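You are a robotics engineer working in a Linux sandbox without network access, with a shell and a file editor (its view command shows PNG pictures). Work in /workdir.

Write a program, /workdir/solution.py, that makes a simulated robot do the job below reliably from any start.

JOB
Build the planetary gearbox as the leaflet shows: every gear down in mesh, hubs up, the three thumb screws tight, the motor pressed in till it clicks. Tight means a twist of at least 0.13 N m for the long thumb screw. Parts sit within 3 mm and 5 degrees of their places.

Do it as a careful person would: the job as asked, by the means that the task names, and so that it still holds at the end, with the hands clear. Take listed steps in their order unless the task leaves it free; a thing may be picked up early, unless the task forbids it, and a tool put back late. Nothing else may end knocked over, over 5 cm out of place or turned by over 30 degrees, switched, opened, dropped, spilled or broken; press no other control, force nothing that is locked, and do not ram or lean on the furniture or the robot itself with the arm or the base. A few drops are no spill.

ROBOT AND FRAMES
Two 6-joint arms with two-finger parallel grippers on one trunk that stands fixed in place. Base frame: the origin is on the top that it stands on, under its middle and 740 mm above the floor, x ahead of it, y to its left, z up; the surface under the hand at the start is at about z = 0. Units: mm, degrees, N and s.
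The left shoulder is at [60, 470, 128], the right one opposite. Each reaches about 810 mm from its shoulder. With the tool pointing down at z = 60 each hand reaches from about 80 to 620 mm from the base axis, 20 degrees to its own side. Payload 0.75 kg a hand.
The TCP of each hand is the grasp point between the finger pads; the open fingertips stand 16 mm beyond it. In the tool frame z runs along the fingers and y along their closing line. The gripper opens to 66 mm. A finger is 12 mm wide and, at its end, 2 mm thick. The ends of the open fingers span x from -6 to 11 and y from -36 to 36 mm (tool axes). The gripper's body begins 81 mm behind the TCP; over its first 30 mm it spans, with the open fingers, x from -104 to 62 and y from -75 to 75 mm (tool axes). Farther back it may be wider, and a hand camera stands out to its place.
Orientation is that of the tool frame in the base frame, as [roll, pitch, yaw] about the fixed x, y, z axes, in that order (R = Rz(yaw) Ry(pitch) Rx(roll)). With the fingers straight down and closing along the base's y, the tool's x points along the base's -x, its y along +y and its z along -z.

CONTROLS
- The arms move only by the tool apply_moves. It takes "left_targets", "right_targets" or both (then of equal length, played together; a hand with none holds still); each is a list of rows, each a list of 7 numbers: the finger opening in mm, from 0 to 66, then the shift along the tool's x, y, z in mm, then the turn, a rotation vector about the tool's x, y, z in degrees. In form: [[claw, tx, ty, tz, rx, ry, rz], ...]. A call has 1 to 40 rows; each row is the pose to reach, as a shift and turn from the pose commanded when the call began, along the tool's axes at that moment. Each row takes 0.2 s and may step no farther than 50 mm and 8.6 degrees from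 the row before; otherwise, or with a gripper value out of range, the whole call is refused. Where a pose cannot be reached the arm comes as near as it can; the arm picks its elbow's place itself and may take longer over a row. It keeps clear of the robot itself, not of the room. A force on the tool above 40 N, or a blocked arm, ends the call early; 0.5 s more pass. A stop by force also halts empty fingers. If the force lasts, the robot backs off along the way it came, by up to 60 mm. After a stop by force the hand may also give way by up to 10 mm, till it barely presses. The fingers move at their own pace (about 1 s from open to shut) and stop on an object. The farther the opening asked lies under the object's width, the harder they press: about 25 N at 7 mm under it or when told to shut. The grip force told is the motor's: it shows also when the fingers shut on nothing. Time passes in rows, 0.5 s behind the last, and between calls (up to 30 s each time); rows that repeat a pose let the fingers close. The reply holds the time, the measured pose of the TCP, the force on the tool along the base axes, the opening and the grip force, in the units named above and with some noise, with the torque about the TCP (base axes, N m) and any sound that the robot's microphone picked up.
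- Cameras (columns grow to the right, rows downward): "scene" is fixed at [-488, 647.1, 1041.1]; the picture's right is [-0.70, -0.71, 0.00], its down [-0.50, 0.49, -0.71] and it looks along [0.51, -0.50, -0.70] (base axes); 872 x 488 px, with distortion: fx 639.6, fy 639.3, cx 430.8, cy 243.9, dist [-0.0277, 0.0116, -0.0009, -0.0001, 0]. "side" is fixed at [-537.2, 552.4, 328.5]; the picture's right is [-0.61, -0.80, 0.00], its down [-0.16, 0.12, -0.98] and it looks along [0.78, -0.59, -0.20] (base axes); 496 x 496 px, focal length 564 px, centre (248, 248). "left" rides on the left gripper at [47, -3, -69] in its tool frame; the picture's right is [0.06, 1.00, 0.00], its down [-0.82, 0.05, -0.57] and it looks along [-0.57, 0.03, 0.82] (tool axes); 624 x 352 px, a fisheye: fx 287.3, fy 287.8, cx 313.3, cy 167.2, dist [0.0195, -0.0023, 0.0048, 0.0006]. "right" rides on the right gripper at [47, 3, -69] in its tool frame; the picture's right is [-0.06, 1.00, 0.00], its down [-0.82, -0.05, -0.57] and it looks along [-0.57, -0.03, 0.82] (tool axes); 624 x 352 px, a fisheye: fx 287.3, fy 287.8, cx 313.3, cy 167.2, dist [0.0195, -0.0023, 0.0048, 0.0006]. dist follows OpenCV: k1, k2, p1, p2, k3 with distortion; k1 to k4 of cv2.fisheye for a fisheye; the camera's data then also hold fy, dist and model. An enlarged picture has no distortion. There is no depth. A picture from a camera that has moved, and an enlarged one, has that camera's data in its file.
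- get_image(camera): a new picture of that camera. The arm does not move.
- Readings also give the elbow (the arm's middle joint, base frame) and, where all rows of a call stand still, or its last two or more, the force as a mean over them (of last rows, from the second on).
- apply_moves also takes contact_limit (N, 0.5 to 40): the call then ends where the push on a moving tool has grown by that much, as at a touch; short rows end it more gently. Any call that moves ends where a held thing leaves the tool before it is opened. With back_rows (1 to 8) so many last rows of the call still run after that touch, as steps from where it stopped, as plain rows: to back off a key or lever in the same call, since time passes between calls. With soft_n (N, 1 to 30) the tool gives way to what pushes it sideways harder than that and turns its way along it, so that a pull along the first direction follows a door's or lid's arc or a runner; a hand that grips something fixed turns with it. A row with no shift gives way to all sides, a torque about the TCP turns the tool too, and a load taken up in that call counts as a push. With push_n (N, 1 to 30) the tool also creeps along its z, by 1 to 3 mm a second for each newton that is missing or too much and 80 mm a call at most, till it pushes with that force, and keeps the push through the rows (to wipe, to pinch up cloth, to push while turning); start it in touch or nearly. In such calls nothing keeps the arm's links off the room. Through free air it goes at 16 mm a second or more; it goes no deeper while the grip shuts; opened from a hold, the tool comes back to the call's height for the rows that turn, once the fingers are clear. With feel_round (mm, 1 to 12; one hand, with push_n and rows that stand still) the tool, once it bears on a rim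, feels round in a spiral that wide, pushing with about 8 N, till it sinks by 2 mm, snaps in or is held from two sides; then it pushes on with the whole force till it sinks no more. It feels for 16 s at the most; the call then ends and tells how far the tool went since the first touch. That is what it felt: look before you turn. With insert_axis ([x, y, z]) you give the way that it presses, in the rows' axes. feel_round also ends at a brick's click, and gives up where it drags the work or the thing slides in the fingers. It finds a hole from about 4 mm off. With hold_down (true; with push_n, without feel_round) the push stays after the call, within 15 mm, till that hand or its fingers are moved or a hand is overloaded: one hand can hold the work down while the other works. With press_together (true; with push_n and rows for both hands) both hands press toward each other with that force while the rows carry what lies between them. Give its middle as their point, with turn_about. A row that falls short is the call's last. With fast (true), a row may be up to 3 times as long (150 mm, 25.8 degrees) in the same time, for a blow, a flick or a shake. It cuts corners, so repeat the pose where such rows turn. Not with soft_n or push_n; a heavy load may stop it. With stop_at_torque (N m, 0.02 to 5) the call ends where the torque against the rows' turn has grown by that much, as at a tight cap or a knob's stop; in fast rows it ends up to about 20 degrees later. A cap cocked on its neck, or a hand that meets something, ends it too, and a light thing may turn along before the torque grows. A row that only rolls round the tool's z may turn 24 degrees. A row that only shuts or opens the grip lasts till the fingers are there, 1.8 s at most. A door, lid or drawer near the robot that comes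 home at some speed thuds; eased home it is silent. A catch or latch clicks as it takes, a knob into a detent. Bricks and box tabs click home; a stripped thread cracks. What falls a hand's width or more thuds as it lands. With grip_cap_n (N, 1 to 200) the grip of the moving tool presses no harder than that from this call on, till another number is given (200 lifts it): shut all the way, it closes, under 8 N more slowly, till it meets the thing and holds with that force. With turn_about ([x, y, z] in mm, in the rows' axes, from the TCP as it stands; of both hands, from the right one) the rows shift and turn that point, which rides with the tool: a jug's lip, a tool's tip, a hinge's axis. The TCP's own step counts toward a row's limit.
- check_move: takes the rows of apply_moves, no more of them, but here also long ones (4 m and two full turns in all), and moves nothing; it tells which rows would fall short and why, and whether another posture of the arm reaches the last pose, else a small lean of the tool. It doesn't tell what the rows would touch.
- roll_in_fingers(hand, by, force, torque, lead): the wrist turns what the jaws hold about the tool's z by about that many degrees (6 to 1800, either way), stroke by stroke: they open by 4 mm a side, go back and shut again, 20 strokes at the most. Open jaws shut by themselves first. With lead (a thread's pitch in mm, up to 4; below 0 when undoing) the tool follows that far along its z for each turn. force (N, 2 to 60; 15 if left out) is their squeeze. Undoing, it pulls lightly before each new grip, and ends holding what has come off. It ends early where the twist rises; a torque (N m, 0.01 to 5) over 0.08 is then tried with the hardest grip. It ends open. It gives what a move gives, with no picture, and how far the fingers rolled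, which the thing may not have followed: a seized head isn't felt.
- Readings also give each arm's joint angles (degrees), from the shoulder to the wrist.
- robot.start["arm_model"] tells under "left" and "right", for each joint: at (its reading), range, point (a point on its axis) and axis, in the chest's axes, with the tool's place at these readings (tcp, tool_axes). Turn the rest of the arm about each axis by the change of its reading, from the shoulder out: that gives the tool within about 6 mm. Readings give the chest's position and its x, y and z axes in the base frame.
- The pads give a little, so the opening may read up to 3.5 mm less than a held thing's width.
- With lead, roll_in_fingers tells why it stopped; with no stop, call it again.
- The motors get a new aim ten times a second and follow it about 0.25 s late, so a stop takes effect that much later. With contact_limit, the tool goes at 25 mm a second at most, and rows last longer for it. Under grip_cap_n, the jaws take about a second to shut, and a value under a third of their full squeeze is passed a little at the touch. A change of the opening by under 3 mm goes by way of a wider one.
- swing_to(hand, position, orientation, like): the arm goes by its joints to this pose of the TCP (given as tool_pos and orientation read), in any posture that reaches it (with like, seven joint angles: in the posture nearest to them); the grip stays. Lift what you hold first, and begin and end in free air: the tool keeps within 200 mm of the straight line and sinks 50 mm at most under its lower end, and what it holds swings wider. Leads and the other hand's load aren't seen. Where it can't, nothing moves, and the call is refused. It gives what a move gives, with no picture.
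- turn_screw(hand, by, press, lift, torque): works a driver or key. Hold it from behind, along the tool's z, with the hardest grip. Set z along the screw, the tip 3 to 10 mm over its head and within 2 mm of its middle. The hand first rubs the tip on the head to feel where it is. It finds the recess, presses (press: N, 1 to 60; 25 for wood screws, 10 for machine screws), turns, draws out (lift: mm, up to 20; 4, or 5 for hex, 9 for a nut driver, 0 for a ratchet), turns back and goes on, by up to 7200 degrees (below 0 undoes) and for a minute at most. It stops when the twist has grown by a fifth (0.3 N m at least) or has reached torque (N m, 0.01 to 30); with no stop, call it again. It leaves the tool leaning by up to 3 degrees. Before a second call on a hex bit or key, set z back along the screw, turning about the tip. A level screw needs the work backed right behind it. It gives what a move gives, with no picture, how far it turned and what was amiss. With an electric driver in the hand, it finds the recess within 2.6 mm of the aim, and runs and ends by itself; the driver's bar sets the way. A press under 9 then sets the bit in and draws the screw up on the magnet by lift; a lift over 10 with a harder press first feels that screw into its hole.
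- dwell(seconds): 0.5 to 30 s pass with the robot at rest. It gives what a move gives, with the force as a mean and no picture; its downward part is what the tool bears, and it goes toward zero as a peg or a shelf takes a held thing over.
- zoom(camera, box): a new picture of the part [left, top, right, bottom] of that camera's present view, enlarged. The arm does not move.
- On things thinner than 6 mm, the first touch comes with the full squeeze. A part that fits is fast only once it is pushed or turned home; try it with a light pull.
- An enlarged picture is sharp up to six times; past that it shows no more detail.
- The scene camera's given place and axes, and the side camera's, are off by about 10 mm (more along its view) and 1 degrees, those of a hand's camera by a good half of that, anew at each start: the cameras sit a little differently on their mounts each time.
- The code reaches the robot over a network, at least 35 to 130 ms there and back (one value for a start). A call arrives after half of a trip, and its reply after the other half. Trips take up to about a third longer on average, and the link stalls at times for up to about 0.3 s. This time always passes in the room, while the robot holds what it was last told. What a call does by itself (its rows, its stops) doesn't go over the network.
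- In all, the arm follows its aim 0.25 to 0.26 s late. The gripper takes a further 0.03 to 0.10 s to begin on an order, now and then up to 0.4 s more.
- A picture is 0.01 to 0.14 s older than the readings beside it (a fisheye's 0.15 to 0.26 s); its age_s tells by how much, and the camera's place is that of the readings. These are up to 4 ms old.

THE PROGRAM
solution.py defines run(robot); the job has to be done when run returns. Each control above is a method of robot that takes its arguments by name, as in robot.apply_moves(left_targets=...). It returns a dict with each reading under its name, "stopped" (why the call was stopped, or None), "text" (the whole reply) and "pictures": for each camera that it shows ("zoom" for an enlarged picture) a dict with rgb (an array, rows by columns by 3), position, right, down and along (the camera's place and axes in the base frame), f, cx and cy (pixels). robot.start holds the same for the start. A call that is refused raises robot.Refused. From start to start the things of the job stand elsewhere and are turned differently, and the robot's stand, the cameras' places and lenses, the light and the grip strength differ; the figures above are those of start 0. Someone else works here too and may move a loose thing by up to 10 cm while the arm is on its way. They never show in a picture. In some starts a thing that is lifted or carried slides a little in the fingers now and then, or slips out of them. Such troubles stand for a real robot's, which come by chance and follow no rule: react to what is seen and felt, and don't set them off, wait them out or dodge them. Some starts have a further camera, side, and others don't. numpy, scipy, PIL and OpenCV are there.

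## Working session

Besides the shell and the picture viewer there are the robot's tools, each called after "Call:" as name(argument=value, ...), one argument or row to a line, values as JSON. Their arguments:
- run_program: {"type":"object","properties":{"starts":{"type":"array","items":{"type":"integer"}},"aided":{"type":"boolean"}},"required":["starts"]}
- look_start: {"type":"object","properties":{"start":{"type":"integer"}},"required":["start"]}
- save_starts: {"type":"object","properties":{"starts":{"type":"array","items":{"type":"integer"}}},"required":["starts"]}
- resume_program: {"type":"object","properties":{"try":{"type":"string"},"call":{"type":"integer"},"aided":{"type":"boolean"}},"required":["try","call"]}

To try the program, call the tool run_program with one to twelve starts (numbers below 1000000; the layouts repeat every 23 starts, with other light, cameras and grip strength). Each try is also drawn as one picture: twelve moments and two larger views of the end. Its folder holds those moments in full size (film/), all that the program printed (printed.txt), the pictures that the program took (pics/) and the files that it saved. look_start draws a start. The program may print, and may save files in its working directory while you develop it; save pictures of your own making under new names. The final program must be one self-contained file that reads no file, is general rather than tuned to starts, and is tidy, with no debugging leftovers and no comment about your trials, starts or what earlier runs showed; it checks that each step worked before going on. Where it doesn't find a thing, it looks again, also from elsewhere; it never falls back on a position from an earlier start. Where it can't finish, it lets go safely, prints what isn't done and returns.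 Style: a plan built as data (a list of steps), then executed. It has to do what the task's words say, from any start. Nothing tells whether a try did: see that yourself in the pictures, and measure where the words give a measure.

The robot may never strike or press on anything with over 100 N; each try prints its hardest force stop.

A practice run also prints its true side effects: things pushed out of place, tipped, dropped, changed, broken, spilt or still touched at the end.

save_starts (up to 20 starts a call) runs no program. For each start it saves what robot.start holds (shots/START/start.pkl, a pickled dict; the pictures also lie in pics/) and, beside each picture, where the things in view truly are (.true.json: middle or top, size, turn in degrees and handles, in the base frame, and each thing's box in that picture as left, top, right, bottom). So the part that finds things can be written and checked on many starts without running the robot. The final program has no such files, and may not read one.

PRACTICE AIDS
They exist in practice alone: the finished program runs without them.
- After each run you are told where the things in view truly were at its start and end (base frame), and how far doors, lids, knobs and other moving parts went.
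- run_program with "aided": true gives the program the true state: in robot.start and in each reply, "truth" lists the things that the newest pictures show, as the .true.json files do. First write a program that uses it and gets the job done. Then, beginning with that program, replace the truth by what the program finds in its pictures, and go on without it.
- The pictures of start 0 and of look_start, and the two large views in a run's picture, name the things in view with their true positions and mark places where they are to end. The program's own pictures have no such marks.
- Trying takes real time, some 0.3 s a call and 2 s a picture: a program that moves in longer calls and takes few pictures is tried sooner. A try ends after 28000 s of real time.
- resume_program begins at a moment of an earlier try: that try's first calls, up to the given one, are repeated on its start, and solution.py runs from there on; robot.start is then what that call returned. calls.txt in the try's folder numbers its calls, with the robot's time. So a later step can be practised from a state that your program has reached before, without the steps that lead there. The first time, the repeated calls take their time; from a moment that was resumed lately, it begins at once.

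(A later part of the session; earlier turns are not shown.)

View /workdir/view/m1.png

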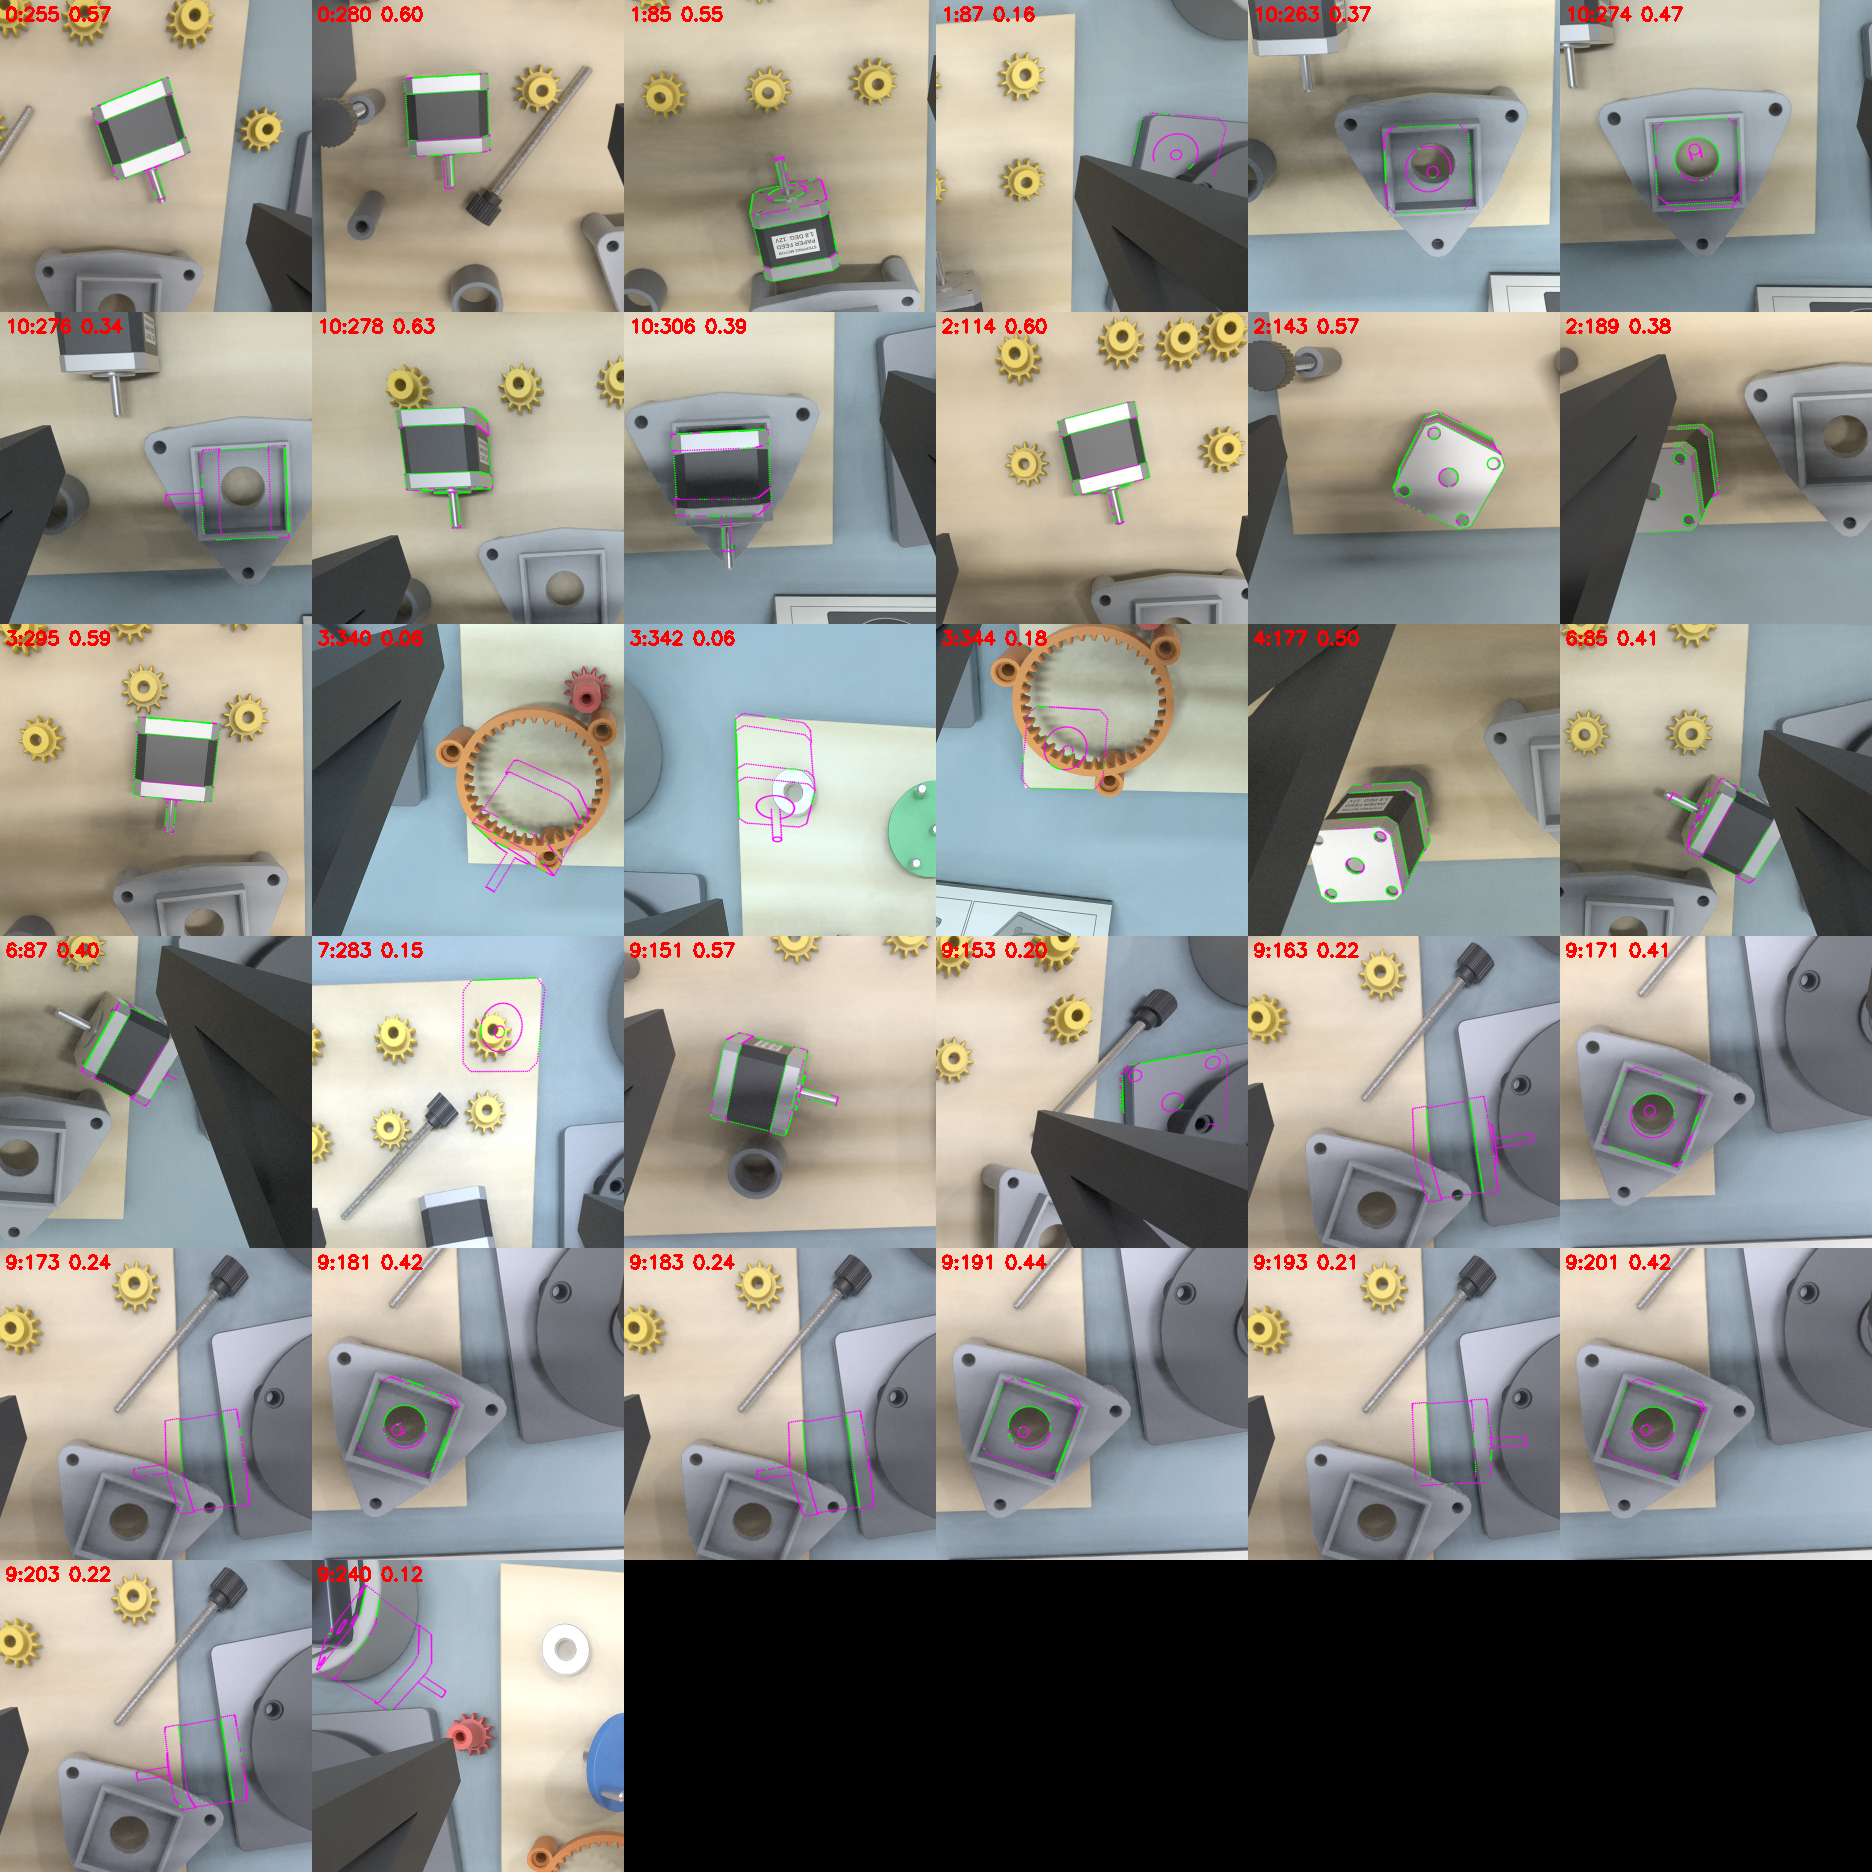

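```bash
cd /workdir && cat > /tmp/f.awk <<'E'
{ok=($11!="" && $11<16 && ($5-$13)^2<100); if(ok) a=a" "$2; else b=b" "$2"("$1",t"$5"/"$13",d"$11")"} END{print "TRUE:"a; print "OTHER:"b}
E
(for k in "blue 0 3" "green 0 2" "sun"; do echo $k; IMG=view/m2.png python3 dev/srch2.py $k | sort -k2,2 | awk -f /tmp/f.awk; done > /tmp/o1) & (for k in "lid" "planet 0 2" "ring 0 2"; do echo $k; IMG=view/m3.png python3 dev/srch2.py $k | sort -k2,2 | awk -f /tmp/f.awk; done > /tmp/o2); wait; cat /tmp/o1 /tmp/o2
```

```text
blue 0 3
TRUE: 0.14 0.16 0.24 0.33 0.34 0.35 0.37 0.38 0.51 0.52 0.53 0.53 0.55 0.58 0.70
OTHER: 0.02(0:314,t66/134,d34) 0.02(0:380,t74/134,d51) 0.09(0:326,t27/134,d20) 0.09(0:413,t38/134,d13) 0.10(0:341,t156/134,d14) 0.10(0:347,t109/134,d28) 0.10(0:407,t157/134,d14) 0.11(0:392,t130/134,d17) 0.32(0:320,t45/134,d8) 0.33(0:386,t45/134,d8)
green 0 2
TRUE: 0.09 0.15 0.18 0.18 0.26 0.35 0.51 0.53 0.53 0.55 0.56 0.57 0.58 0.68 0.71
OTHER: 0.04(0:88,t55/50,d67) 0.06(0:93,t55/50,d16) 0.08(0:97,t128/50,d18)
sun
TRUE: 0.18 0.38 0.39 0.44 0.51 0.52 0.53 0.54 0.57 0.57 0.57 0.59
OTHER: 0.05(0:310,t64/0,d22) 0.09(5:249,t4/104,d19) 0.25(3:380,t179/0,d23)
lid
TRUE: 0.53 0.56 0.56 0.57 0.60 0.64 0.64 0.64 0.64 0.65 0.68
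OTHER: 0.05(4:299,t139/0,d47) 0.10(4:301,t76/0,d40) 0.11(6:252,t78/4,d44) 0.15(5:171,t120/0,d605) 0.17(5:161,t140/0,d405) 0.18(5:170,t110/0,d598) 0.19(11:214,t149/0,d66) 0.20(6:253,t79/4,d86) 0.22(5:163,t71/0,d520) 0.23(5:159,t112/0,d529) 0.23(5:173,t101/0,d544) 0.30(6:250,t105/4,d66) 0.36(10:194,t54/0,d328) 0.44(11:215,t122/0,d89) 0.45(1:248,t132/7,d294)
planet 0 2
TRUE: 0.45 0.51 0.54 0.54 0.56 0.58 0.63
OTHER: 0.02(4:244,t99/0,d488) 0.07(1:243,t85/0,d373) 0.07(4:242,t105/0,d359) 0.10(1:245,t92/0,d358) 0.14(2:262,t76/125,d36) 0.16(2:271,t110/125,d40) 0.17(2:275,t95/125,d34) 0.22(2:268,t114/125,d37)
ring 0 2
TRUE: 0.67 0.68 0.70 0.70
OTHER: 0.17(7:214,t130/0,d45) 0.35(10:218,t162/8,d22)
```

```bash
cd /workdir; wc -l src/*.py; cat src/60_cell.py
```

```text
   99 src/00_head.py
  117 src/10_shape.py
  304 src/20_models.py
  286 src/30_view.py
  155 src/40_belief.py
  260 src/50_arm.py
  306 src/60_cell.py
  346 src/70_build.py
   37 src/80_plan.py
 1910 total

# ---------------------------------------------------------------- seeing and getting about

VANTAGES = ((170, 150), (190, 310), (70, 335), (70, 190), (150, 360), (30, 260), (110, 100), (270, 230), (270, 60))
GAUGING = ((0, 0, 134, 0, 0), (0, 30, 114, -70, 0), (10, -40, 104, 35, 12), (0, 110, 154, -50, -10))


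def hull(part):
    """Points of the base frame that enclose the part."""
    ring = [polar(part.kind.radius, a) for a in range(0, 360, 30)]
    return carry(part.place(), [[0, 0, -part.kind.below], *([x, y, z] for x, y in ring for z in (0, part.kind.height))])


def resting(shape, R, about, point, ray):
    """The pose of a shape, turned by R about a spot that stays on the ray through the point, and resting at that point's height."""
    T = R @ pose(p=-about)
    return pose(p=point - ray * shape.span(T)[0] / ray[2]) @ T


def keep_off(way, point, centre, distance):
    """Bends the way so that this point of the tool comes no nearer to an upright axis than it need."""
    rays = [(carry(T, point) - centre) * (1, 1, 0) for T in way]
    least = min(distance, norm(rays[0]), norm(rays[-1]))
    return [pose(p=ray * max(0.0, least / norm(ray) - 1)) @ T for T, ray in zip(way, rays)]


class Cell:
    """The two arms and all that they know of the table."""

    def __init__(self, robot):
        self.belief = Belief()
        self.arms = {side: Arm(robot, side, self.belief) for side in ("left", "right")}
        self.stand = Part(self.belief, STAND, None, flat(180), spread(0.3, 0.05, 0))
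        self.loose, self.built, self.holders, self.active = [], [self.stand], [], None
        self.homes, self.last_seen, self.front, self.upset = [], {}, 999.0, False

    def things(self, near, distance, without=None):
        """The shapes and poses of what stands within that distance of a point."""
        things = [(p.kind.shape, p.place()) for p in self.built + self.loose if p is not without]
        things += self.holders + [holder for p in self.loose for holder in p.holder()]
        return [(shape, T) for shape, T in things if norm(T[:2, 3] - near[:2]) < distance]

    # seeing

    def blur(self, frame, node, shape):
        """The errors of a fit that its edges do not show: those of the lens and of the model."""
        middle = shape.points.mean(0)
        eye = inv(self.belief.between(frame, node)[0])[:3, 3] - middle
        angle = math.degrees(0.08 / norm(shape.points - middle, axis=1).mean())
        noise = spread(0.05 + 0.0003 * norm(eye), angle, angle)
        noise[:3, :3] += 0.003 ** 2 * np.outer(eye, eye)
        return adjoint(pose(p=middle)) @ noise @ adjoint(pose(p=middle)).T

    def screens(self, arm, place, without=None):
        """What may hide a thing at that place from the arm's camera."""
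        back = inv(arm.camera.place())
        things = self.things(place[:3, 3], 130, without) + [(p.kind.shape, p.place()) for p in [arm.held] if p not in (None, without)]
        return [(finger_shape(round(arm.width)), back @ arm.place(), 1.5), *((shape, back @ T, 0.6) for shape, T in things)]

    def observe(self, arm, view, part, least=0.33):
        """Fits the part to the picture and learns from it, if it is there. A surprise is put down to the part's moving."""
        shape, others = part.kind.shape, self.screens(arm, part.place(), part)
        T, noise = self.belief.between(arm.camera, part)[0], self.blur(arm.camera, part, shape)
        doubt = self.belief.doubt(arm.camera, part) + noise
        fit = view.locate(shape, T, doubt, others)
        if not fit.beats(least):
            return False
        change = untwist(inv(T) @ fit.T)
        if change @ np.linalg.solve(doubt, change) > 4.5 ** 2:
            part.loosen(np.diag(change ** 2))
            if part in self.built:
                self.stand.loosen(spread((norm(change[:2]), norm(change[:2]), 0), 0, math.degrees(change[5])))
            fit = view.fit(shape, T, doubt + np.diag(change ** 2), others, fit.T)
        self.belief.learn(arm.camera, part, fit, noise)
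        return True

    def look(self, arm, part, margin=1.25, least=0.33):
        return self.observe(arm, arm.picture(hull(part), margin), part, least)

    def seek(self, arm, part, doubts, margin=1.25, about=(0, 0, 0)):
        """Looks for the part at its place, and then farther and farther from it."""
        for doubt in doubts:
            part.loosen(doubt, about)
            if self.look(arm, part, margin):
                return True
        return False

    def look_at_work(self, arm):
        """Sees the gearbox anew, and what the hand holds over it."""
        covers = [p for p in self.built if p.kind in (BLUE, GREEN, LID)]
        marks = [p for p in self.built if p.kind in (STAND, RING) or p in covers[-1:]]
        for part in marks[1:]:
            part.loosen(spread(0.07, 0.1, 2 if part.kind in (BLUE, GREEN) else 0.15))
        top = marks[-1].place()[2, 3] + marks[-1].kind.height
        frame = carry(self.stand.place(), [[*polar(60, a), z] for a in range(0, 360, 30) for z in (top - 25, top)])
        for shift, turned_by, margin in ((0.2, 0.15, 1.0), (4, 3, 1.1), (14, 8, 1.5), (35, 12, 2.5)):
            self.stand.loosen(spread((shift, shift, 0), 0, turned_by))
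            view = arm.picture(frame, margin)
            if any([self.observe(arm, view, part, 0.33 if shift < 5 else 0.4) for part in marks[::-1]]):
                return shift < 5 or self.look_at_work(arm)
        raise Lost("the gearbox is not to be seen")

    def spot(self, arm, view, kind):
        """Adds the parts of that kind which the picture shows and which are not yet known."""
        camera = arm.camera.place()
        known = [(p.kind.shape, inv(camera) @ p.place()) for p in self.built + self.loose]
        for score, x, y, yaw in Plan(view, camera, kind.rests + kind.level, known).spot(kind.outline, self.missing(kind) + 2):
            if self.missing(kind) < 1 or score < (0.18 if kind.outline.colour else 0.3):
                break
            if any(norm(p.place()[:2, 3] - (x, y)) < 14 for p in self.loose):
                continue
            place = flat(x, y, kind.rests, yaw)
            ray = carry(inv(place), camera[:3, 3]) - (0, 0, kind.level)
            doubt = spread(2, 0.7, 120)
            doubt[:3, :3] += 5 ** 2 * np.outer(ray, ray) / ray[2] ** 2
            others = self.screens(arm, place)
            if kind.holder:
                others.append((holder_shape(*kind.holder), inv(camera) @ place, 2))
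            fit = view.locate(kind.shape, inv(camera) @ place, doubt, others)
            if fit.beats(0.25) and (not kind.outline.colour or view.painted_share(kind.shape, fit.T, others) > 0.4):
                self.admit(arm, kind, fit, doubt * np.r_[np.ones(5), 0.002])

    def admit(self, arm, kind, fit, doubt):
        """Adds the part that the fit shows, if a closer picture bears it out."""
        self.loose.append(Part(self.belief, kind, arm.camera, fit.T, doubt))
        self.loose[-1].hang_on(None)
        if not self.look(arm, self.loose[-1], 1.5, kind.sure):
            self.loose.pop()

    def hunt(self, arm, view, kind):
        """Adds a part of that kind that has fallen and may lie any way up, on the table or on the gearbox."""
        camera, fell = arm.camera.place(), self.last_seen[kind]
        known = [(shape, inv(camera) @ T) for shape, T in self.things(fell, 999) if kind.shape.colour in (None, shape.colour)]
        heaps = Plan(view, camera, BOARD + 10, known).heaps(kind.shape.colour, kind.size, 5)
        heaps = sorted(heaps, key=lambda heap: -heap[0] / (100 + norm(heap[1:] - fell[:2])))
        points = [np.array([x, y, BOARD + 10]) for score, x, y in heaps if score > 0.03 and x < self.front + 20][:3]
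        top = np.r_[self.stand.middle()[:2], max(p.middle()[2] for p in self.built if p.kind is not SCREW) + 12]
        places = [(point, BOARD / 2) for point in points]
        for point in [*points, top] if norm(fell[:2] - top[:2]) < 100 else []:
            over = point + (point - camera[:3, 3]) * (top[2] - point[2]) / (point[2] - camera[2, 3])
            places += [(over, top[2] - 10)] * int(norm(over - top) < 70)
        for point, level in places:
            if self.missing(kind) > 0:
                self.identify(arm, kind, point, level)

    def identify(self, arm, kind, point, level):
        """Adds the part that lies at that level on the line of sight to the point, if there is one."""
        ray = point - arm.camera.place()[:3, 3]
        view = arm.picture(point + 2 * kind.size * np.array([[1, 0, 0], [0, 1, 0], [-1, 0, 0], [0, -1, 0]]))
        back, foot = inv(arm.camera.place()), point + ray * (level - point[2]) / ray[2]
        about = kind.shape.paint.mean(0) if kind.shape.colour else kind.middle
        guesses = [back @ resting(kind.shape, R, about, foot, ray) for R in orientations(kind.shape.period)]
        others = self.screens(arm, pose(p=foot))
        fit = view.search(kind.shape, guesses, kind.size, others)
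        if fit.beats(0.3) and view.painted_share(kind.shape, fit.T, others) > 0.4:
            self.admit(arm, kind, fit, spread(4, 3, 3))

    def missing(self, kind):
        held = [arm.held for arm in self.arms.values() if arm.held]
        return kind.count - sum(p.kind is kind for p in self.built + self.loose + held)

    def overlook(self, x, y):
        """A wide picture from high over that place."""
        arm = self.arm_at(y)
        arm.opening = 66.0
        self.travel(arm, min((tips_at(x, y, 195, yaw * arm.sign, 20) for yaw in (0, -40, -80)), key=arm.strain), rest=4)
        return arm, arm.picture(carry(arm.camera.place(), [[-0.62, -0.62, 1], [0.62, 0.62, 1]] * np.array(100)), 1.0)

    def scan(self, x, y):
        arm, view = self.overlook(x, y)
        for kind in LOOSE:
            if self.missing(kind) > 0 and self.upset:
                self.hunt(arm, view, kind)
            if self.missing(kind) > 0:
                self.spot(arm, view, kind)

    def find(self, kind):
        """The loose part of that kind that is nearest to the stand; looks round if any is not known."""
        near = self.last_seen.setdefault(kind, self.stand.middle())[:2]
        best = np.clip(near - (40, 0), (70, -330), (270, 330))
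        places = [(x, sign * y) for x, y in VANTAGES for sign in (1, -1)] + [tuple(best)] * int(norm(best) > 150)
        for x, y in sorted(places, key=lambda place: (place[1] * near[1] < 0, norm(place - best))):
            if self.missing(kind) < 1:
                break
            self.scan(x, y)
        parts = [p for p in self.loose if p.kind is kind]
        if not parts:
            self.upset = bool(self.homes)
            raise Trouble(f"no {kind.name} is to be seen")
        return min(parts, key=lambda p: norm(p.place()[:2, 3] - self.stand.place()[:2, 3]))

    # getting about

    def arm_at(self, y):
        """The arm on that side, with the other one out of its way."""
        arm = self.arms["left" if y > 0 else "right"]
        if self.active not in (None, arm):
            self.park(self.active)
        self.active = arm
        return arm

    def park(self, arm):
        self.travel(arm, tips_at(200, 320 * arm.sign, 205))

    def clear_height(self, arm, T):
        """The height of the TCP at which the hand, at that pose, passes over everything with what it holds."""
        points = [BODY.points[::2], finger_shape(round(arm.opening)).points[::6]]
        if arm.held:
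            points.append(carry(arm.held.local, arm.held.kind.shape.points[::3]))
        points = carry(T, np.vstack(points))
        lift = 56 - points[:, 2].min()
        for shape, place in self.things(T[:3, 3], 330):
            solid = carry(place, shape.points)
            middle = solid.mean(0)
            over = norm(points[:, :2] - middle[:2], axis=1) < norm(solid[:, :2] - middle[:2], axis=1).max() + 25
            lift = (solid[:, 2].max() - points[over, 2]).max(initial=lift)
        return T[2, 3] + lift + 16

    def room(self, T, opening, floor, without=None):
        """How far the hand, at that pose, keeps from the table, the leaflet and all that is known."""
        fingers, body = finger_shape(round(opening)), carry(T, BODY.points)
        room = min(fingers.span(T)[0] - floor, body[:, 2].min() - BOARD, (self.front + 0.6 * body[:, 2] - body[:, 0]).min())
        for shape, place in self.things(T[:3, 3], 260, without):
            if room > 0:
                room = min(room, BODY.room_to(shape, inv(T) @ place) - 3, fingers.room_to(shape, inv(T) @ place))
        return room

    def travel(self, arm, goal, rest=0):
        """Goes up, across and down to the goal, round the trunk and over all that is known."""
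        if not arm.pinned:
            arm.rise_to(max(arm.place()[2, 3] + 8, self.clear_height(arm, arm.place())))
            arm.swing(raised(arm.place(), 4))
        start = arm.place()
        halfway = arm.halfway(start, goal)
        way = [start, *between(start, halfway, 18), *between(halfway, goal, 18)]
        way = keep_off(keep_off(way, WRIST, arm.chain.points[1], 195), (0, 0, 0), (0, 0, 0), 145)
        run = np.cumsum([0] + [norm(B[:2, 3] - A[:2, 3]) for A, B in zip(way, way[1:])])
        if run[-1] < 12:
            return arm.follow(way[1:], rest)
        needs = np.array([self.clear_height(arm, T) for T in way])
        needs[[0, -1]] = np.maximum(needs[[0, -1]], (start[2, 3], goal[2, 3]))
        rising = np.maximum.accumulate(needs)
        heights = np.minimum(rising, np.maximum.accumulate(needs[::-1])[::-1])
        heights = (heights[None] - 0.9 * np.abs(run[None] - run[:, None])).max(1)
        way = [raised(T, z - T[2, 3]) for T, z in zip(way, heights)]
        arm.follow([*between(start, way[0], 15), *way, *between(way[-1], goal, 15)], rest)

    # getting to know the robot and the table

    def gauge_camera(self, arm):
        """Finds how the camera sits on the hand, from where it sees the fingers."""
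        good = 0
        for opening in (46, 62, 30, 54, 38):
            arm.grip(opening, rest=3)
            shape = finger_shape(opening)
            view = arm.picture(carry(arm.place(), [[3, side * (opening / 2 + 16), 5] for side in (-1, 1)]), 1.2)
            T, noise = self.belief.between(arm.camera, arm.fingers)[0], self.blur(arm.camera, arm.fingers, shape)
            fit = view.locate(shape, T, self.belief.doubt(arm.camera, arm.fingers) + noise)
            if fit.score > 0.5:
                self.belief.learn(arm.camera, arm.fingers, fit, noise)
                good += 1
            if good == 2:
                return
        raise Trouble(f"the {arm.side} camera does not show the fingers")

    def find_work(self):
        """Finds the gearbox, or its bare stand, from high above."""
        mark = [p for p in self.built if p.kind in (STAND, RING, LID)][-1]
        kind, z, yaw = mark.kind, mark.place()[2, 3], yaw_of(mark.place())
        for place in ((150, 40), (150, -40), (230, 60), (230, -60)):
            arm, view = self.overlook(*place)
            camera = arm.camera.place()
            for _, x, y, _ in Plan(view, camera, z + kind.level, []).spot(kind.outline, 2):
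                fit = view.locate(kind.shape, inv(camera) @ flat(x, y, z, yaw), spread((5, 5, 8), 3, 120), self.screens(arm, camera)[:1])
                if fit.score > STAND.sure:
                    found = upright(camera @ fit.T) @ self.belief.between(mark, self.stand)[0]
                    self.stand.local = flat(*found[:2, 3], 0, yaw_of(found))
                    return self.stand.loosen(spread((25, 25, 0), 0, 5))
        raise Lost("the stand is not to be seen")

    def gauge_arm(self, arm):
        """Finds how far the joints stand off their readings, from views of the stand in different postures."""
        (x, y), misses = self.stand.place()[:2, 3], 0
        for dx, dy, z, yaw, lean in GAUGING:
            self.travel(arm, tips_at(x + dx, y + arm.sign * dy, z, arm.sign * yaw, lean), rest=4)
            if not self.look(arm, self.stand, 0.9):
                self.stand.loosen(spread((3, 3, 0), 0, 2))
                misses += 1
        if misses > 1:
            raise Lost("the stand is not to be seen")

    def survey(self, _):
        """Gauges the cameras and the arms, and finds the stand and the parts."""
        for arm in self.arms.values():
            arm.swing(tips_at(200, 320 * arm.sign, 205))
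            self.gauge_camera(arm)
        self.find_work()
        for sign in (self.active.sign, -self.active.sign):
            self.gauge_arm(self.arm_at(sign))
            for x, y in VANTAGES[:4]:
                self.scan(x, sign * y)
        for kind in LOOSE:
            self.last_seen[kind] = next((p for p in self.loose if p.kind is kind), self.stand).middle()
            self.find(kind)
        self.homes = [(p.kind, upright(p.place())) for p in self.loose]
        self.front = max(hull(p)[:, 0].max() for p in self.loose) + 30
```

```bash
cd /workdir; cat src/70_build.py src/80_plan.py
```

```text
# ---------------------------------------------------------------- picking up and putting in

@dataclass
class Seat:
    """Where a part belongs, in the frame of the part that it sits on."""
    kind: Kind
    on: Kind
    at: tuple
    gates: tuple        # how high over its seat the part is when it meets each thing that guides it
    yaw: float = 0.0
    mesh: int = 0       # how far a gear must be turned for each degree that its carrier stands turned
    slack: float = 1.5  # how high over its seat it may be let go


AIMS = ((0, 0, 0), (0, 0, 0), (0.7, 0, 5), (-0.35, 0.6, -5), (-0.35, -0.6, 10), (0, 0, -10))
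TIGHT = 0.13        # N m
RUN_DOWN = -4.1     # a thumb screw's height over its seat once its collar bears on the lid
HOME = 1.3          # the most that the motor seems to stand over its seat once it has clicked


class Builder(Cell):
    """Moves parts from the table into the gearbox."""

    # seats

    def last(self, kind):
        return next(p for p in reversed(self.built) if p.kind is kind)

    def part_in(self, seat):
        spot = carry(self.last(seat.on).place(), seat.at)
        return min((p for p in self.built if p.kind is seat.kind), key=lambda p: norm(p.place()[:3, 3] - spot))

    def poses_in(self, seat):
        """The poses that the part may have in its seat, in the frame of the part under it."""
        carrier = yaw_of(self.belief.between(self.stand, self.last(seat.on))[0])
        yaw = seat.yaw + wrap(seat.mesh * carrier, 30)
        return [flat(*seat.at, yaw + a) for a in np.arange(0, 359, seat.kind.shape.period or 15)]

    def offset(self, part, seat):
        """How the part stands off its seat: the shift, and the tilt."""
        T = self.belief.between(self.last(seat.on), part)[0]
        return T[:3, 3] - seat.at, tilt_of(T)

    def gap(self, part, seat):
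        return self.offset(part, seat)[0][2]

    # picking up

    def grips(self, arm, part):
        """The grips that have room where the part lies, the least awkward first: (hold, lean, the tool in the part's frame)."""
        kind, place, options = part.kind, part.place(), []
        for hold, lean in itertools.product(kind.holds, {*range(-180, 180, 10), *kind.leans}):
            for grip in hold.grips(lean):
                take = place @ grip
                if lean_of(take) < 62 and abs(take[2, 1]) < 0.45:
                    cost = (lean - kind.leans[0]) ** 2 + 2 * max(0, lean_of(take) - 25) ** 2 + 500 * kind.holds.index(hold)
                    cost += 2000 * sum(norm(turn_vector(R.T @ take[:3, :3])) < 0.5 for R in part.tried)
                    options.append((50 * cost + arm.strain(raised(take, 60)) + (200 * take[2, 1]) ** 2, hold, lean, grip))
        floor = min(BOARD, kind.shape.span(place)[0])
        for _, hold, lean, grip in sorted(options, key=lambda option: option[0]):
            take, wide = place @ grip, min(66.0, hold.width + 14)
            if (finger_shape(round(hold.width + 3)).room_to(kind.shape, inv(grip)) > 0.3
                    and self.room(take, hold.width + 3, floor, part) > 0.5
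                    and all(self.room(raised(take, up), wide, floor) > 1 for up in (0, 12, 30))):
                yield hold, lean, grip

    def choose_grip(self, arm, part, seat):
        """A hold, the tool's pose in the part's frame, and the way that the hand faces over the seat. That is None where
        the part lies so that it must be set upright first."""
        kind, base, spare = part.kind, self.last(seat.on).place(), None
        for hold, lean, grip in itertools.islice(self.grips(arm, part), 60):
            take, usual = part.place() @ grip, (hold, lean) == (kind.holds[0], kind.leans[0])
            puts = [base @ T @ grip for T in self.poses_in(seat)] if hold is kind.holds[0] and lean in kind.leans else []
            if (puts or not spare) and arm.reaches([raised(take, 60), take]):
                spare = spare or (hold, grip, None)
                for put in sorted(puts, key=arm.strain)[:3]:
                    if ((usual or self.room(put, hold.width + 6, BOARD) > 1) and arm.strain(raised(put, 40)) < 100 ** 2
                            and arm.reaches([raised(put, seat.gates[0] + 15), put])):
                        return hold, grip, facing_of(put)
        if not spare:
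            raise Trouble(f"the {kind.name} is out of reach")
        return spare

    def resight(self, arm, part):
        """Sees a loose part anew. One that is gone from its place is forgotten."""
        if not self.seek(arm, part, (spread((1, 1, 0.3), 0.3, 1.5), spread((7, 7, 1), 0.5, 20))):
            self.loose.remove(part)
            raise Trouble(f"the {part.kind.name} is no longer where it was")

    @staticmethod
    def overlap(part, T):
        """How far the part stands up past the fingertips at that pose of the tool."""
        return part.kind.shape.span(part.place())[1] - carry(T, TIP)[2]

    def pick(self, part, seat):
        kind, arm = part.kind, self.arm_at(part.middle()[1])
        self.last_seen[kind] = part.middle()
        arm.hold, grip, arm.facing = self.choose_grip(arm, part, seat)
        over = self.overlap(part, part.place() @ grip)
        wide = arm.opening = min(66.0, arm.hold.width + 14)
        part.tried.append((part.place() @ grip)[:3, :3])
        self.travel(arm, raised(part.place() @ grip, over + 22), rest=4)
        self.resight(arm, part)
        arm.settle(raised(part.place() @ grip, over + 2), 1.2, rest=4)
        self.resight(arm, part)
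        goal = raised(part.place() @ grip, 0.4)
        arm.settle(goal, 0.8, height=0.6, tries=6)
        if norm(arm.miss(goal)) < 2.5:
            arm.grip(arm.hold.width - 12, grip_cap_n=200)
        if not (arm.holds() and abs(arm.width + 1 - arm.hold.width) < 3.5):
            arm.grip(wide)
            arm.rise_to(goal[2, 3] + over + 10)
            raise Trouble(f"the fingers did not get round the {kind.name}")
        self.loose.remove(part)
        self.holders += part.holder()
        arm.held, arm.clicked = part, False
        part.hang_on(arm.tool)
        part.loosen(spread((0.7, 0.7, 0.3), 1, 2), about=carry(inv(part.local), TIP))
        arm.move(raised(arm.place(), kind.draw + 12), rest=4, step=8)
        self.inspect(arm)
        return arm

    def inspect(self, arm):
        """Sees how the part sits in the fingers."""
        part, doubts = arm.held, (spread(0.3, 0.7, 0.5), spread(2.5, 5, 6), spread(4, 10, 10))
        if not (arm.holds() and self.seek(arm, part, doubts, 1.1, carry(inv(part.local), TIP))):
            raise Trouble(f"the {part.kind.name} is not to be seen in the fingers")

    # putting in

    def goal_in(self, arm, seat, aim=(0, 0, 0)):
        """The tool's pose at which the held part sits in its seat, or is shifted and turned a little from there."""
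        base, aside = self.last(seat.on).place(), flat(*aim[:2], 0, aim[2] if seat.mesh else 0)
        return min((base @ T @ aside @ inv(arm.held.local) for T in self.poses_in(seat)),
                   key=lambda T: abs(wrap(facing_of(T) - arm.facing)))

    def lower(self, arm, seat):
        """Lowers the held part past one guide after the other; tells whether it got past them."""
        free = arm.push
        for depth in [gate - 7 for gate in seat.gates if gate > 12] + [-2.5]:
            for _ in range(4):
                arm.sink(self.gap(arm.held, seat) - depth)
                if self.gap(arm.held, seat) < depth + (3 if depth > 0 else 1.5) or arm.push > free + 3.5:
                    break
            if depth > 0 and self.gap(arm.held, seat) > depth + 4:
                return False
        return True

    def insert(self, arm, seat):
        part = arm.held
        for aim in AIMS:
            self.travel(arm, raised(self.goal_in(arm, seat), seat.gates[0] + 9), rest=4)
            self.inspect(arm)
            self.look_at_work(arm)
            arm.settle(raised(self.goal_in(arm, seat, aim), seat.gates[0] + 3), 0.45, part.local[:3, 3])
            if self.lower(arm, seat):
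                self.inspect(arm)
                self.look_at_work(arm)
                if self.gap(part, seat) < seat.slack:
                    return
        raise Trouble(f"the {seat.kind.name} does not go in")

    def let_go(self, arm, opening, parent=None):
        part, arm.held = arm.held, None
        part.hang_on(parent)
        part.loosen(spread(0.7, 1, 3 if part.kind.shape.period < 100 else 1.5))
        arm.grip(opening)
        arm.move(raised(arm.place(), self.overlap(part, arm.place()) + 14), rest=4, step=6)
        return part

    def sits(self, arm, part, seat):
        """Looks whether the part sits in its seat. If not, it counts as loose again, or as not yet found."""
        self.built.append(part)
        margin = 1.1 if part.kind.radius > 28 else 1.25
        seen = self.look(arm, part, margin)
        if not seen:
            self.travel(arm, tips_at(*carry(part.place(), (0, 0, part.kind.height + 18)), facing_of(arm.place())), rest=4)
            seen = self.seek(arm, part, (spread(0.1, 0.1, 0.1), spread(2.5, 4, 10), spread(5, 8, 30)), margin)
        shift, tilt = self.offset(part, seat)
        if seen and shift[2] < seat.slack and norm(shift[:2]) < 2.5 and tilt < 4:
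            return True
        self.built.remove(part)
        self.forget(part)
        if seen:
            part.hang_on(None)
            self.loose.append(part)
        return False

    def fit_part(self, seat):
        arm = self.pick(self.find(seat.kind), seat)
        if arm.facing is None:
            raise Trouble(f"the {seat.kind.name} has not been got upright")
        self.insert(arm, seat)
        part = self.let_go(arm, arm.hold.width + 6, self.last(seat.on))
        seated = self.sits(arm, part, seat)
        self.look_at_work(arm)
        if not seated:
            raise Trouble(f"the {seat.kind.name} does not sit in its place")

    # the thumb screws

    def over_screw(self, arm, screw, depth, facing=None):
        """The tool's pose with its axis on the screw's and the fingertips that far down its head."""
        facing = facing_of(arm.place()) if facing is None else facing
        return tips_at(*carry(screw.place(), (0, 0, SCREW.height - depth)), facing) @ pose(p=(TIP[0] - 0.3, 0, 0))

    def see_screw(self, arm, screw):
        if not self.seek(arm, screw, (spread((0.4, 0.4, 0.7), 0.2, 20), spread(2.5, 0.5, 20))):
            raise Trouble("the thumb screw is not to be seen")

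    def straddle(self, arm, screw):
        """Brings the open fingers round the screw's head, as deep as the lid's frame allows."""
        self.see_screw(arm, screw)
        room = self.belief.between(self.last(LID), screw)[0][2, 3] + SCREW.height - LID.height
        x, y, z = carry(inv(arm.place()) @ screw.place(), (0, 0, SCREW.height))
        if not (-1.2 < x < 2.2 and abs(y) < 1.4 and 4 < TIP[2] - z < room + 1.5):
            arm.settle(self.over_screw(arm, screw, min(7.0, room)), 0.6, height=0.8, tries=8)
            arm.relax()

    def tighten(self, seat):
        """Runs the screw down with a light grip, then turns it with the hardest grip till the twist is reached."""
        screw = self.part_in(seat)
        arm = self.arm_at(screw.place()[1, 3])
        wide = arm.opening = SCREW.holds[0].width + 5.5
        self.travel(arm, self.over_screw(arm, screw, -15, -30 * arm.sign), rest=4)
        self.look_at_work(arm)
        try:
            for _ in range(10):
                arm.roll_to(-160, wide)
                self.straddle(arm, screw)
                left = self.gap(screw, seat) - RUN_DOWN
                if left < 0:
                    break
                if arm.roll_to(160, 0, 1.5, 23 if left > 0.9 else 12, grip_cap_n=16, stop_at_torque=0.07) and left < 1.3:
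                    break
            for _ in range(4):
                arm.roll_to(min(0.0, arm.roll()), wide)
                self.straddle(arm, screw)
                reached = arm.roll_to(arm.roll() + 110, 0, step=5, grip_cap_n=200, stop_at_torque=TIGHT + 0.02)
                arm.roll_to(arm.roll() + 40, 0, step=4)
                self.see_screw(arm, screw)
                if reached and self.gap(screw, seat) < RUN_DOWN + 0.4:
                    return
            raise Trouble("the thumb screw does not get tight")
        finally:
            arm.grip(wide)
            arm.rise_to(arm.place()[2, 3] + 25)
            arm.roll_to(0, wide)

    # the motor

    def press_home(self, seat):
        """Unless the motor has clicked home already, presses on it with the fingertips till it does."""
        motor, arm = self.part_in(seat), self.active

        def above(height):
            return tips_at(*carry(motor.place(), (0, 0, MOTOR.height + height)), arm.facing)

        for force in (15, 25, 30):
            if arm.clicked and self.gap(motor, seat) < HOME:
                return
            arm.opening = 20.0
            self.travel(arm, above(20), rest=4)
            arm.settle(above(2), 1.0)
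            arm.press(force)
            self.travel(arm, above(20), rest=4)
            self.look_at_work(arm)
            motor.loosen(spread((0.5, 0.5, 3), 1.5, 1))
            self.look(arm, motor)
        if self.gap(motor, seat) > HOME:
            raise Trouble("the motor does not click home")

    # troubles

    def set_downs(self, arm):
        """The tool's poses at which the held part touches down, those that leave it nearest to upright first."""
        kind, grip = arm.held.kind, inv(arm.held.local)
        homes = [(other, T) for other, T in self.homes if T[1, 3] * arm.sign > 0]
        options = [(0, T @ flat(yaw=a) @ grip) for other, T in homes if other is kind and kind.holder for a in range(0, 360, 30)]
        spots = [np.r_[(A[:2, 3] + B[:2, 3]) / 2, BOARD] for (_, A), (_, B) in itertools.combinations_with_replacement(homes, 2)]
        taken = np.vstack([carry(T, shape.points[::9]) for shape, T in self.things(spots[0], 999)] + [np.zeros(3)])
        roomy = sorted(spots, key=lambda spot: -norm(taken[:, :2] - spot[:2], axis=1).min())
        for spot, facing, lean in itertools.product(roomy[:4], range(-90, 91, 30), range(-60, 61, 4)):
            R = pose((tips_at(0, 0, 0, facing, lean) @ arm.held.local)[:3, :3])
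            cost = 9 + abs(tilt_of(R) - 55) if kind.holder else tilt_of(R)
            options.append((cost, resting(kind.shape, R, kind.middle, spot, np.array([0, 0, 1.0])) @ grip))
        return [T for _, T in sorted(options, key=lambda option: option[0] + arm.strain(raised(option[1], 60)) / 2000)]

    def set_down(self, arm):
        """Sets the held part down on its board and forgets it, as it may tip over or right itself."""
        part, kind, wide = arm.held, arm.held.kind, min(66.0, arm.hold.width + 14)
        for goal in self.set_downs(arm):
            place = goal @ part.local
            others = [(shape, T) for shape, T in self.things(place[:3, 3], 200) if norm(T[:3, 3] - place[:3, 3]) > 4]
            if (self.room(goal, wide, BOARD) > 0.5 and all(kind.shape.room_to(shape, inv(place) @ T) > 4 for shape, T in others)
                    and arm.reaches([raised(goal, 60), goal])):
                break
        else:
            raise Trouble(f"there is no room to set the {kind.name} down")
        self.travel(arm, raised(goal, kind.draw + 12), rest=4)
        arm.settle(raised(goal, kind.draw + 4), 0.8, part.local[:3, 3])
        free = arm.push
        for _ in range(4):
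            arm.sink(arm.miss(goal)[2] + 1)
            if arm.push > free + 3.5 or arm.miss(goal)[2] < 0.5:
                break
        self.forget(self.let_go(arm, wide))

    def forget(self, part):
        """The part has fallen somewhere near to where it was last known."""
        self.last_seen[part.kind], self.upset = part.middle(), True

    def recover(self, seat):
        """Empties the hands after a trouble. Tells whether the part has slipped out of them into its seat."""
        for arm in self.arms.values():
            if arm.held and arm.holds():
                self.set_down(arm)
            elif arm.held:
                part = self.let_go(arm, arm.hold.width + 6, self.last(seat.on))
                self.forget(part)
                if norm(self.offset(part, seat)[0][:2]) < 25:
                    part.local = min(self.poses_in(seat), key=lambda T: abs(wrap(yaw_of(T) - yaw_of(part.local))))
                    return self.sits(arm, part, seat)
        return False

    def carry_out(self, act, seat, tries=10):
        trouble = None
        for _ in range(tries):
            try:
                if trouble and self.recover(seat):
                    return None
                if isinstance(trouble, Lost):
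                    self.find_work()
                return act(self, seat)
            except Trouble as latest:
                trouble = latest
        raise trouble

    def withdraw(self):
        """Leaves the hands empty and clear of the work."""
        for arm in 3 * [self.active] if self.active else ():
            with contextlib.suppress(Trouble):
                if arm.held and arm.holds():
                    self.set_down(arm)
                return self.park(arm)

# ---------------------------------------------------------------- the plan

SCREW_SEATS = [Seat(SCREW, LID, (*leg, -51), (85.6, 54, 29), slack=3) for leg in LEGS]
MOTOR_SEAT = Seat(MOTOR, LID, (0, 0, 34.6), (14, 10.4), slack=9)

PLAN = [
    ("finding the stand and the parts", Builder.survey, None),
    ("the bearing into the stand", Builder.fit_part, Seat(BEARING, STAND, (0, 0, 36.7), (3.4,), slack=2.2)),
    ("the blue carrier into the bearing", Builder.fit_part, Seat(BLUE, STAND, (0, 0, 18.6), (26.3,), 60)),
    ("the lower ring gear onto the stand", Builder.fit_part, Seat(RING, STAND, (0, 0, 32.2), (3.2,))),
    *[(f"planet gear {n} onto the blue carrier", Builder.fit_part, Seat(PLANET, BLUE, (*pin, 32.8), (15.2,), 15, -3))
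      for n, pin in enumerate(PINS, 1)],
    ("the green carrier between the planets", Builder.fit_part, Seat(GREEN, BLUE, (0, 0, 32.8), (8.8,), 0, 3)),
    ("the upper ring gear onto the lower", Builder.fit_part, Seat(RING, STAND, (0, 0, 57.1), (3.2,))),
    *[(f"planet gear {n} onto the green carrier", Builder.fit_part, Seat(PLANET, GREEN, (*pin, 24.8), (15.2,), 15, -3))
      for n, pin in enumerate(PINS, 4)],
    ("the sun gear between the planets", Builder.fit_part, Seat(SUN, GREEN, (0, 0, 24.8), (8.8,), 0, 3)),
    ("the lid onto the ring gears", Builder.fit_part, Seat(LID, STAND, (0, 0, 81.9), (4,))),
    *[(f"thumb screw {n} through the lid", Builder.fit_part, seat) for n, seat in enumerate(SCREW_SEATS, 1)],
    *[(f"thumb screw {n} tight", Builder.tighten, seat) for n, seat in enumerate(SCREW_SEATS, 1)],
    ("the motor into the lid", Builder.fit_part, MOTOR_SEAT),
    ("the motor pressed home", Builder.press_home, MOTOR_SEAT),
]


def run(robot):
    builder, steps = Builder(robot), list(PLAN)
    try:
        while steps:
            builder.carry_out(*steps[0][1:])
            del steps[0]
        print("The gearbox is built.")
    except (Trouble, ArithmeticError, ValueError, cv2.error) as trouble:
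        print(f"Stopped: {trouble}.")
        print("Not done:", "; ".join(title for title, _, _ in steps))
    builder.withdraw()
```

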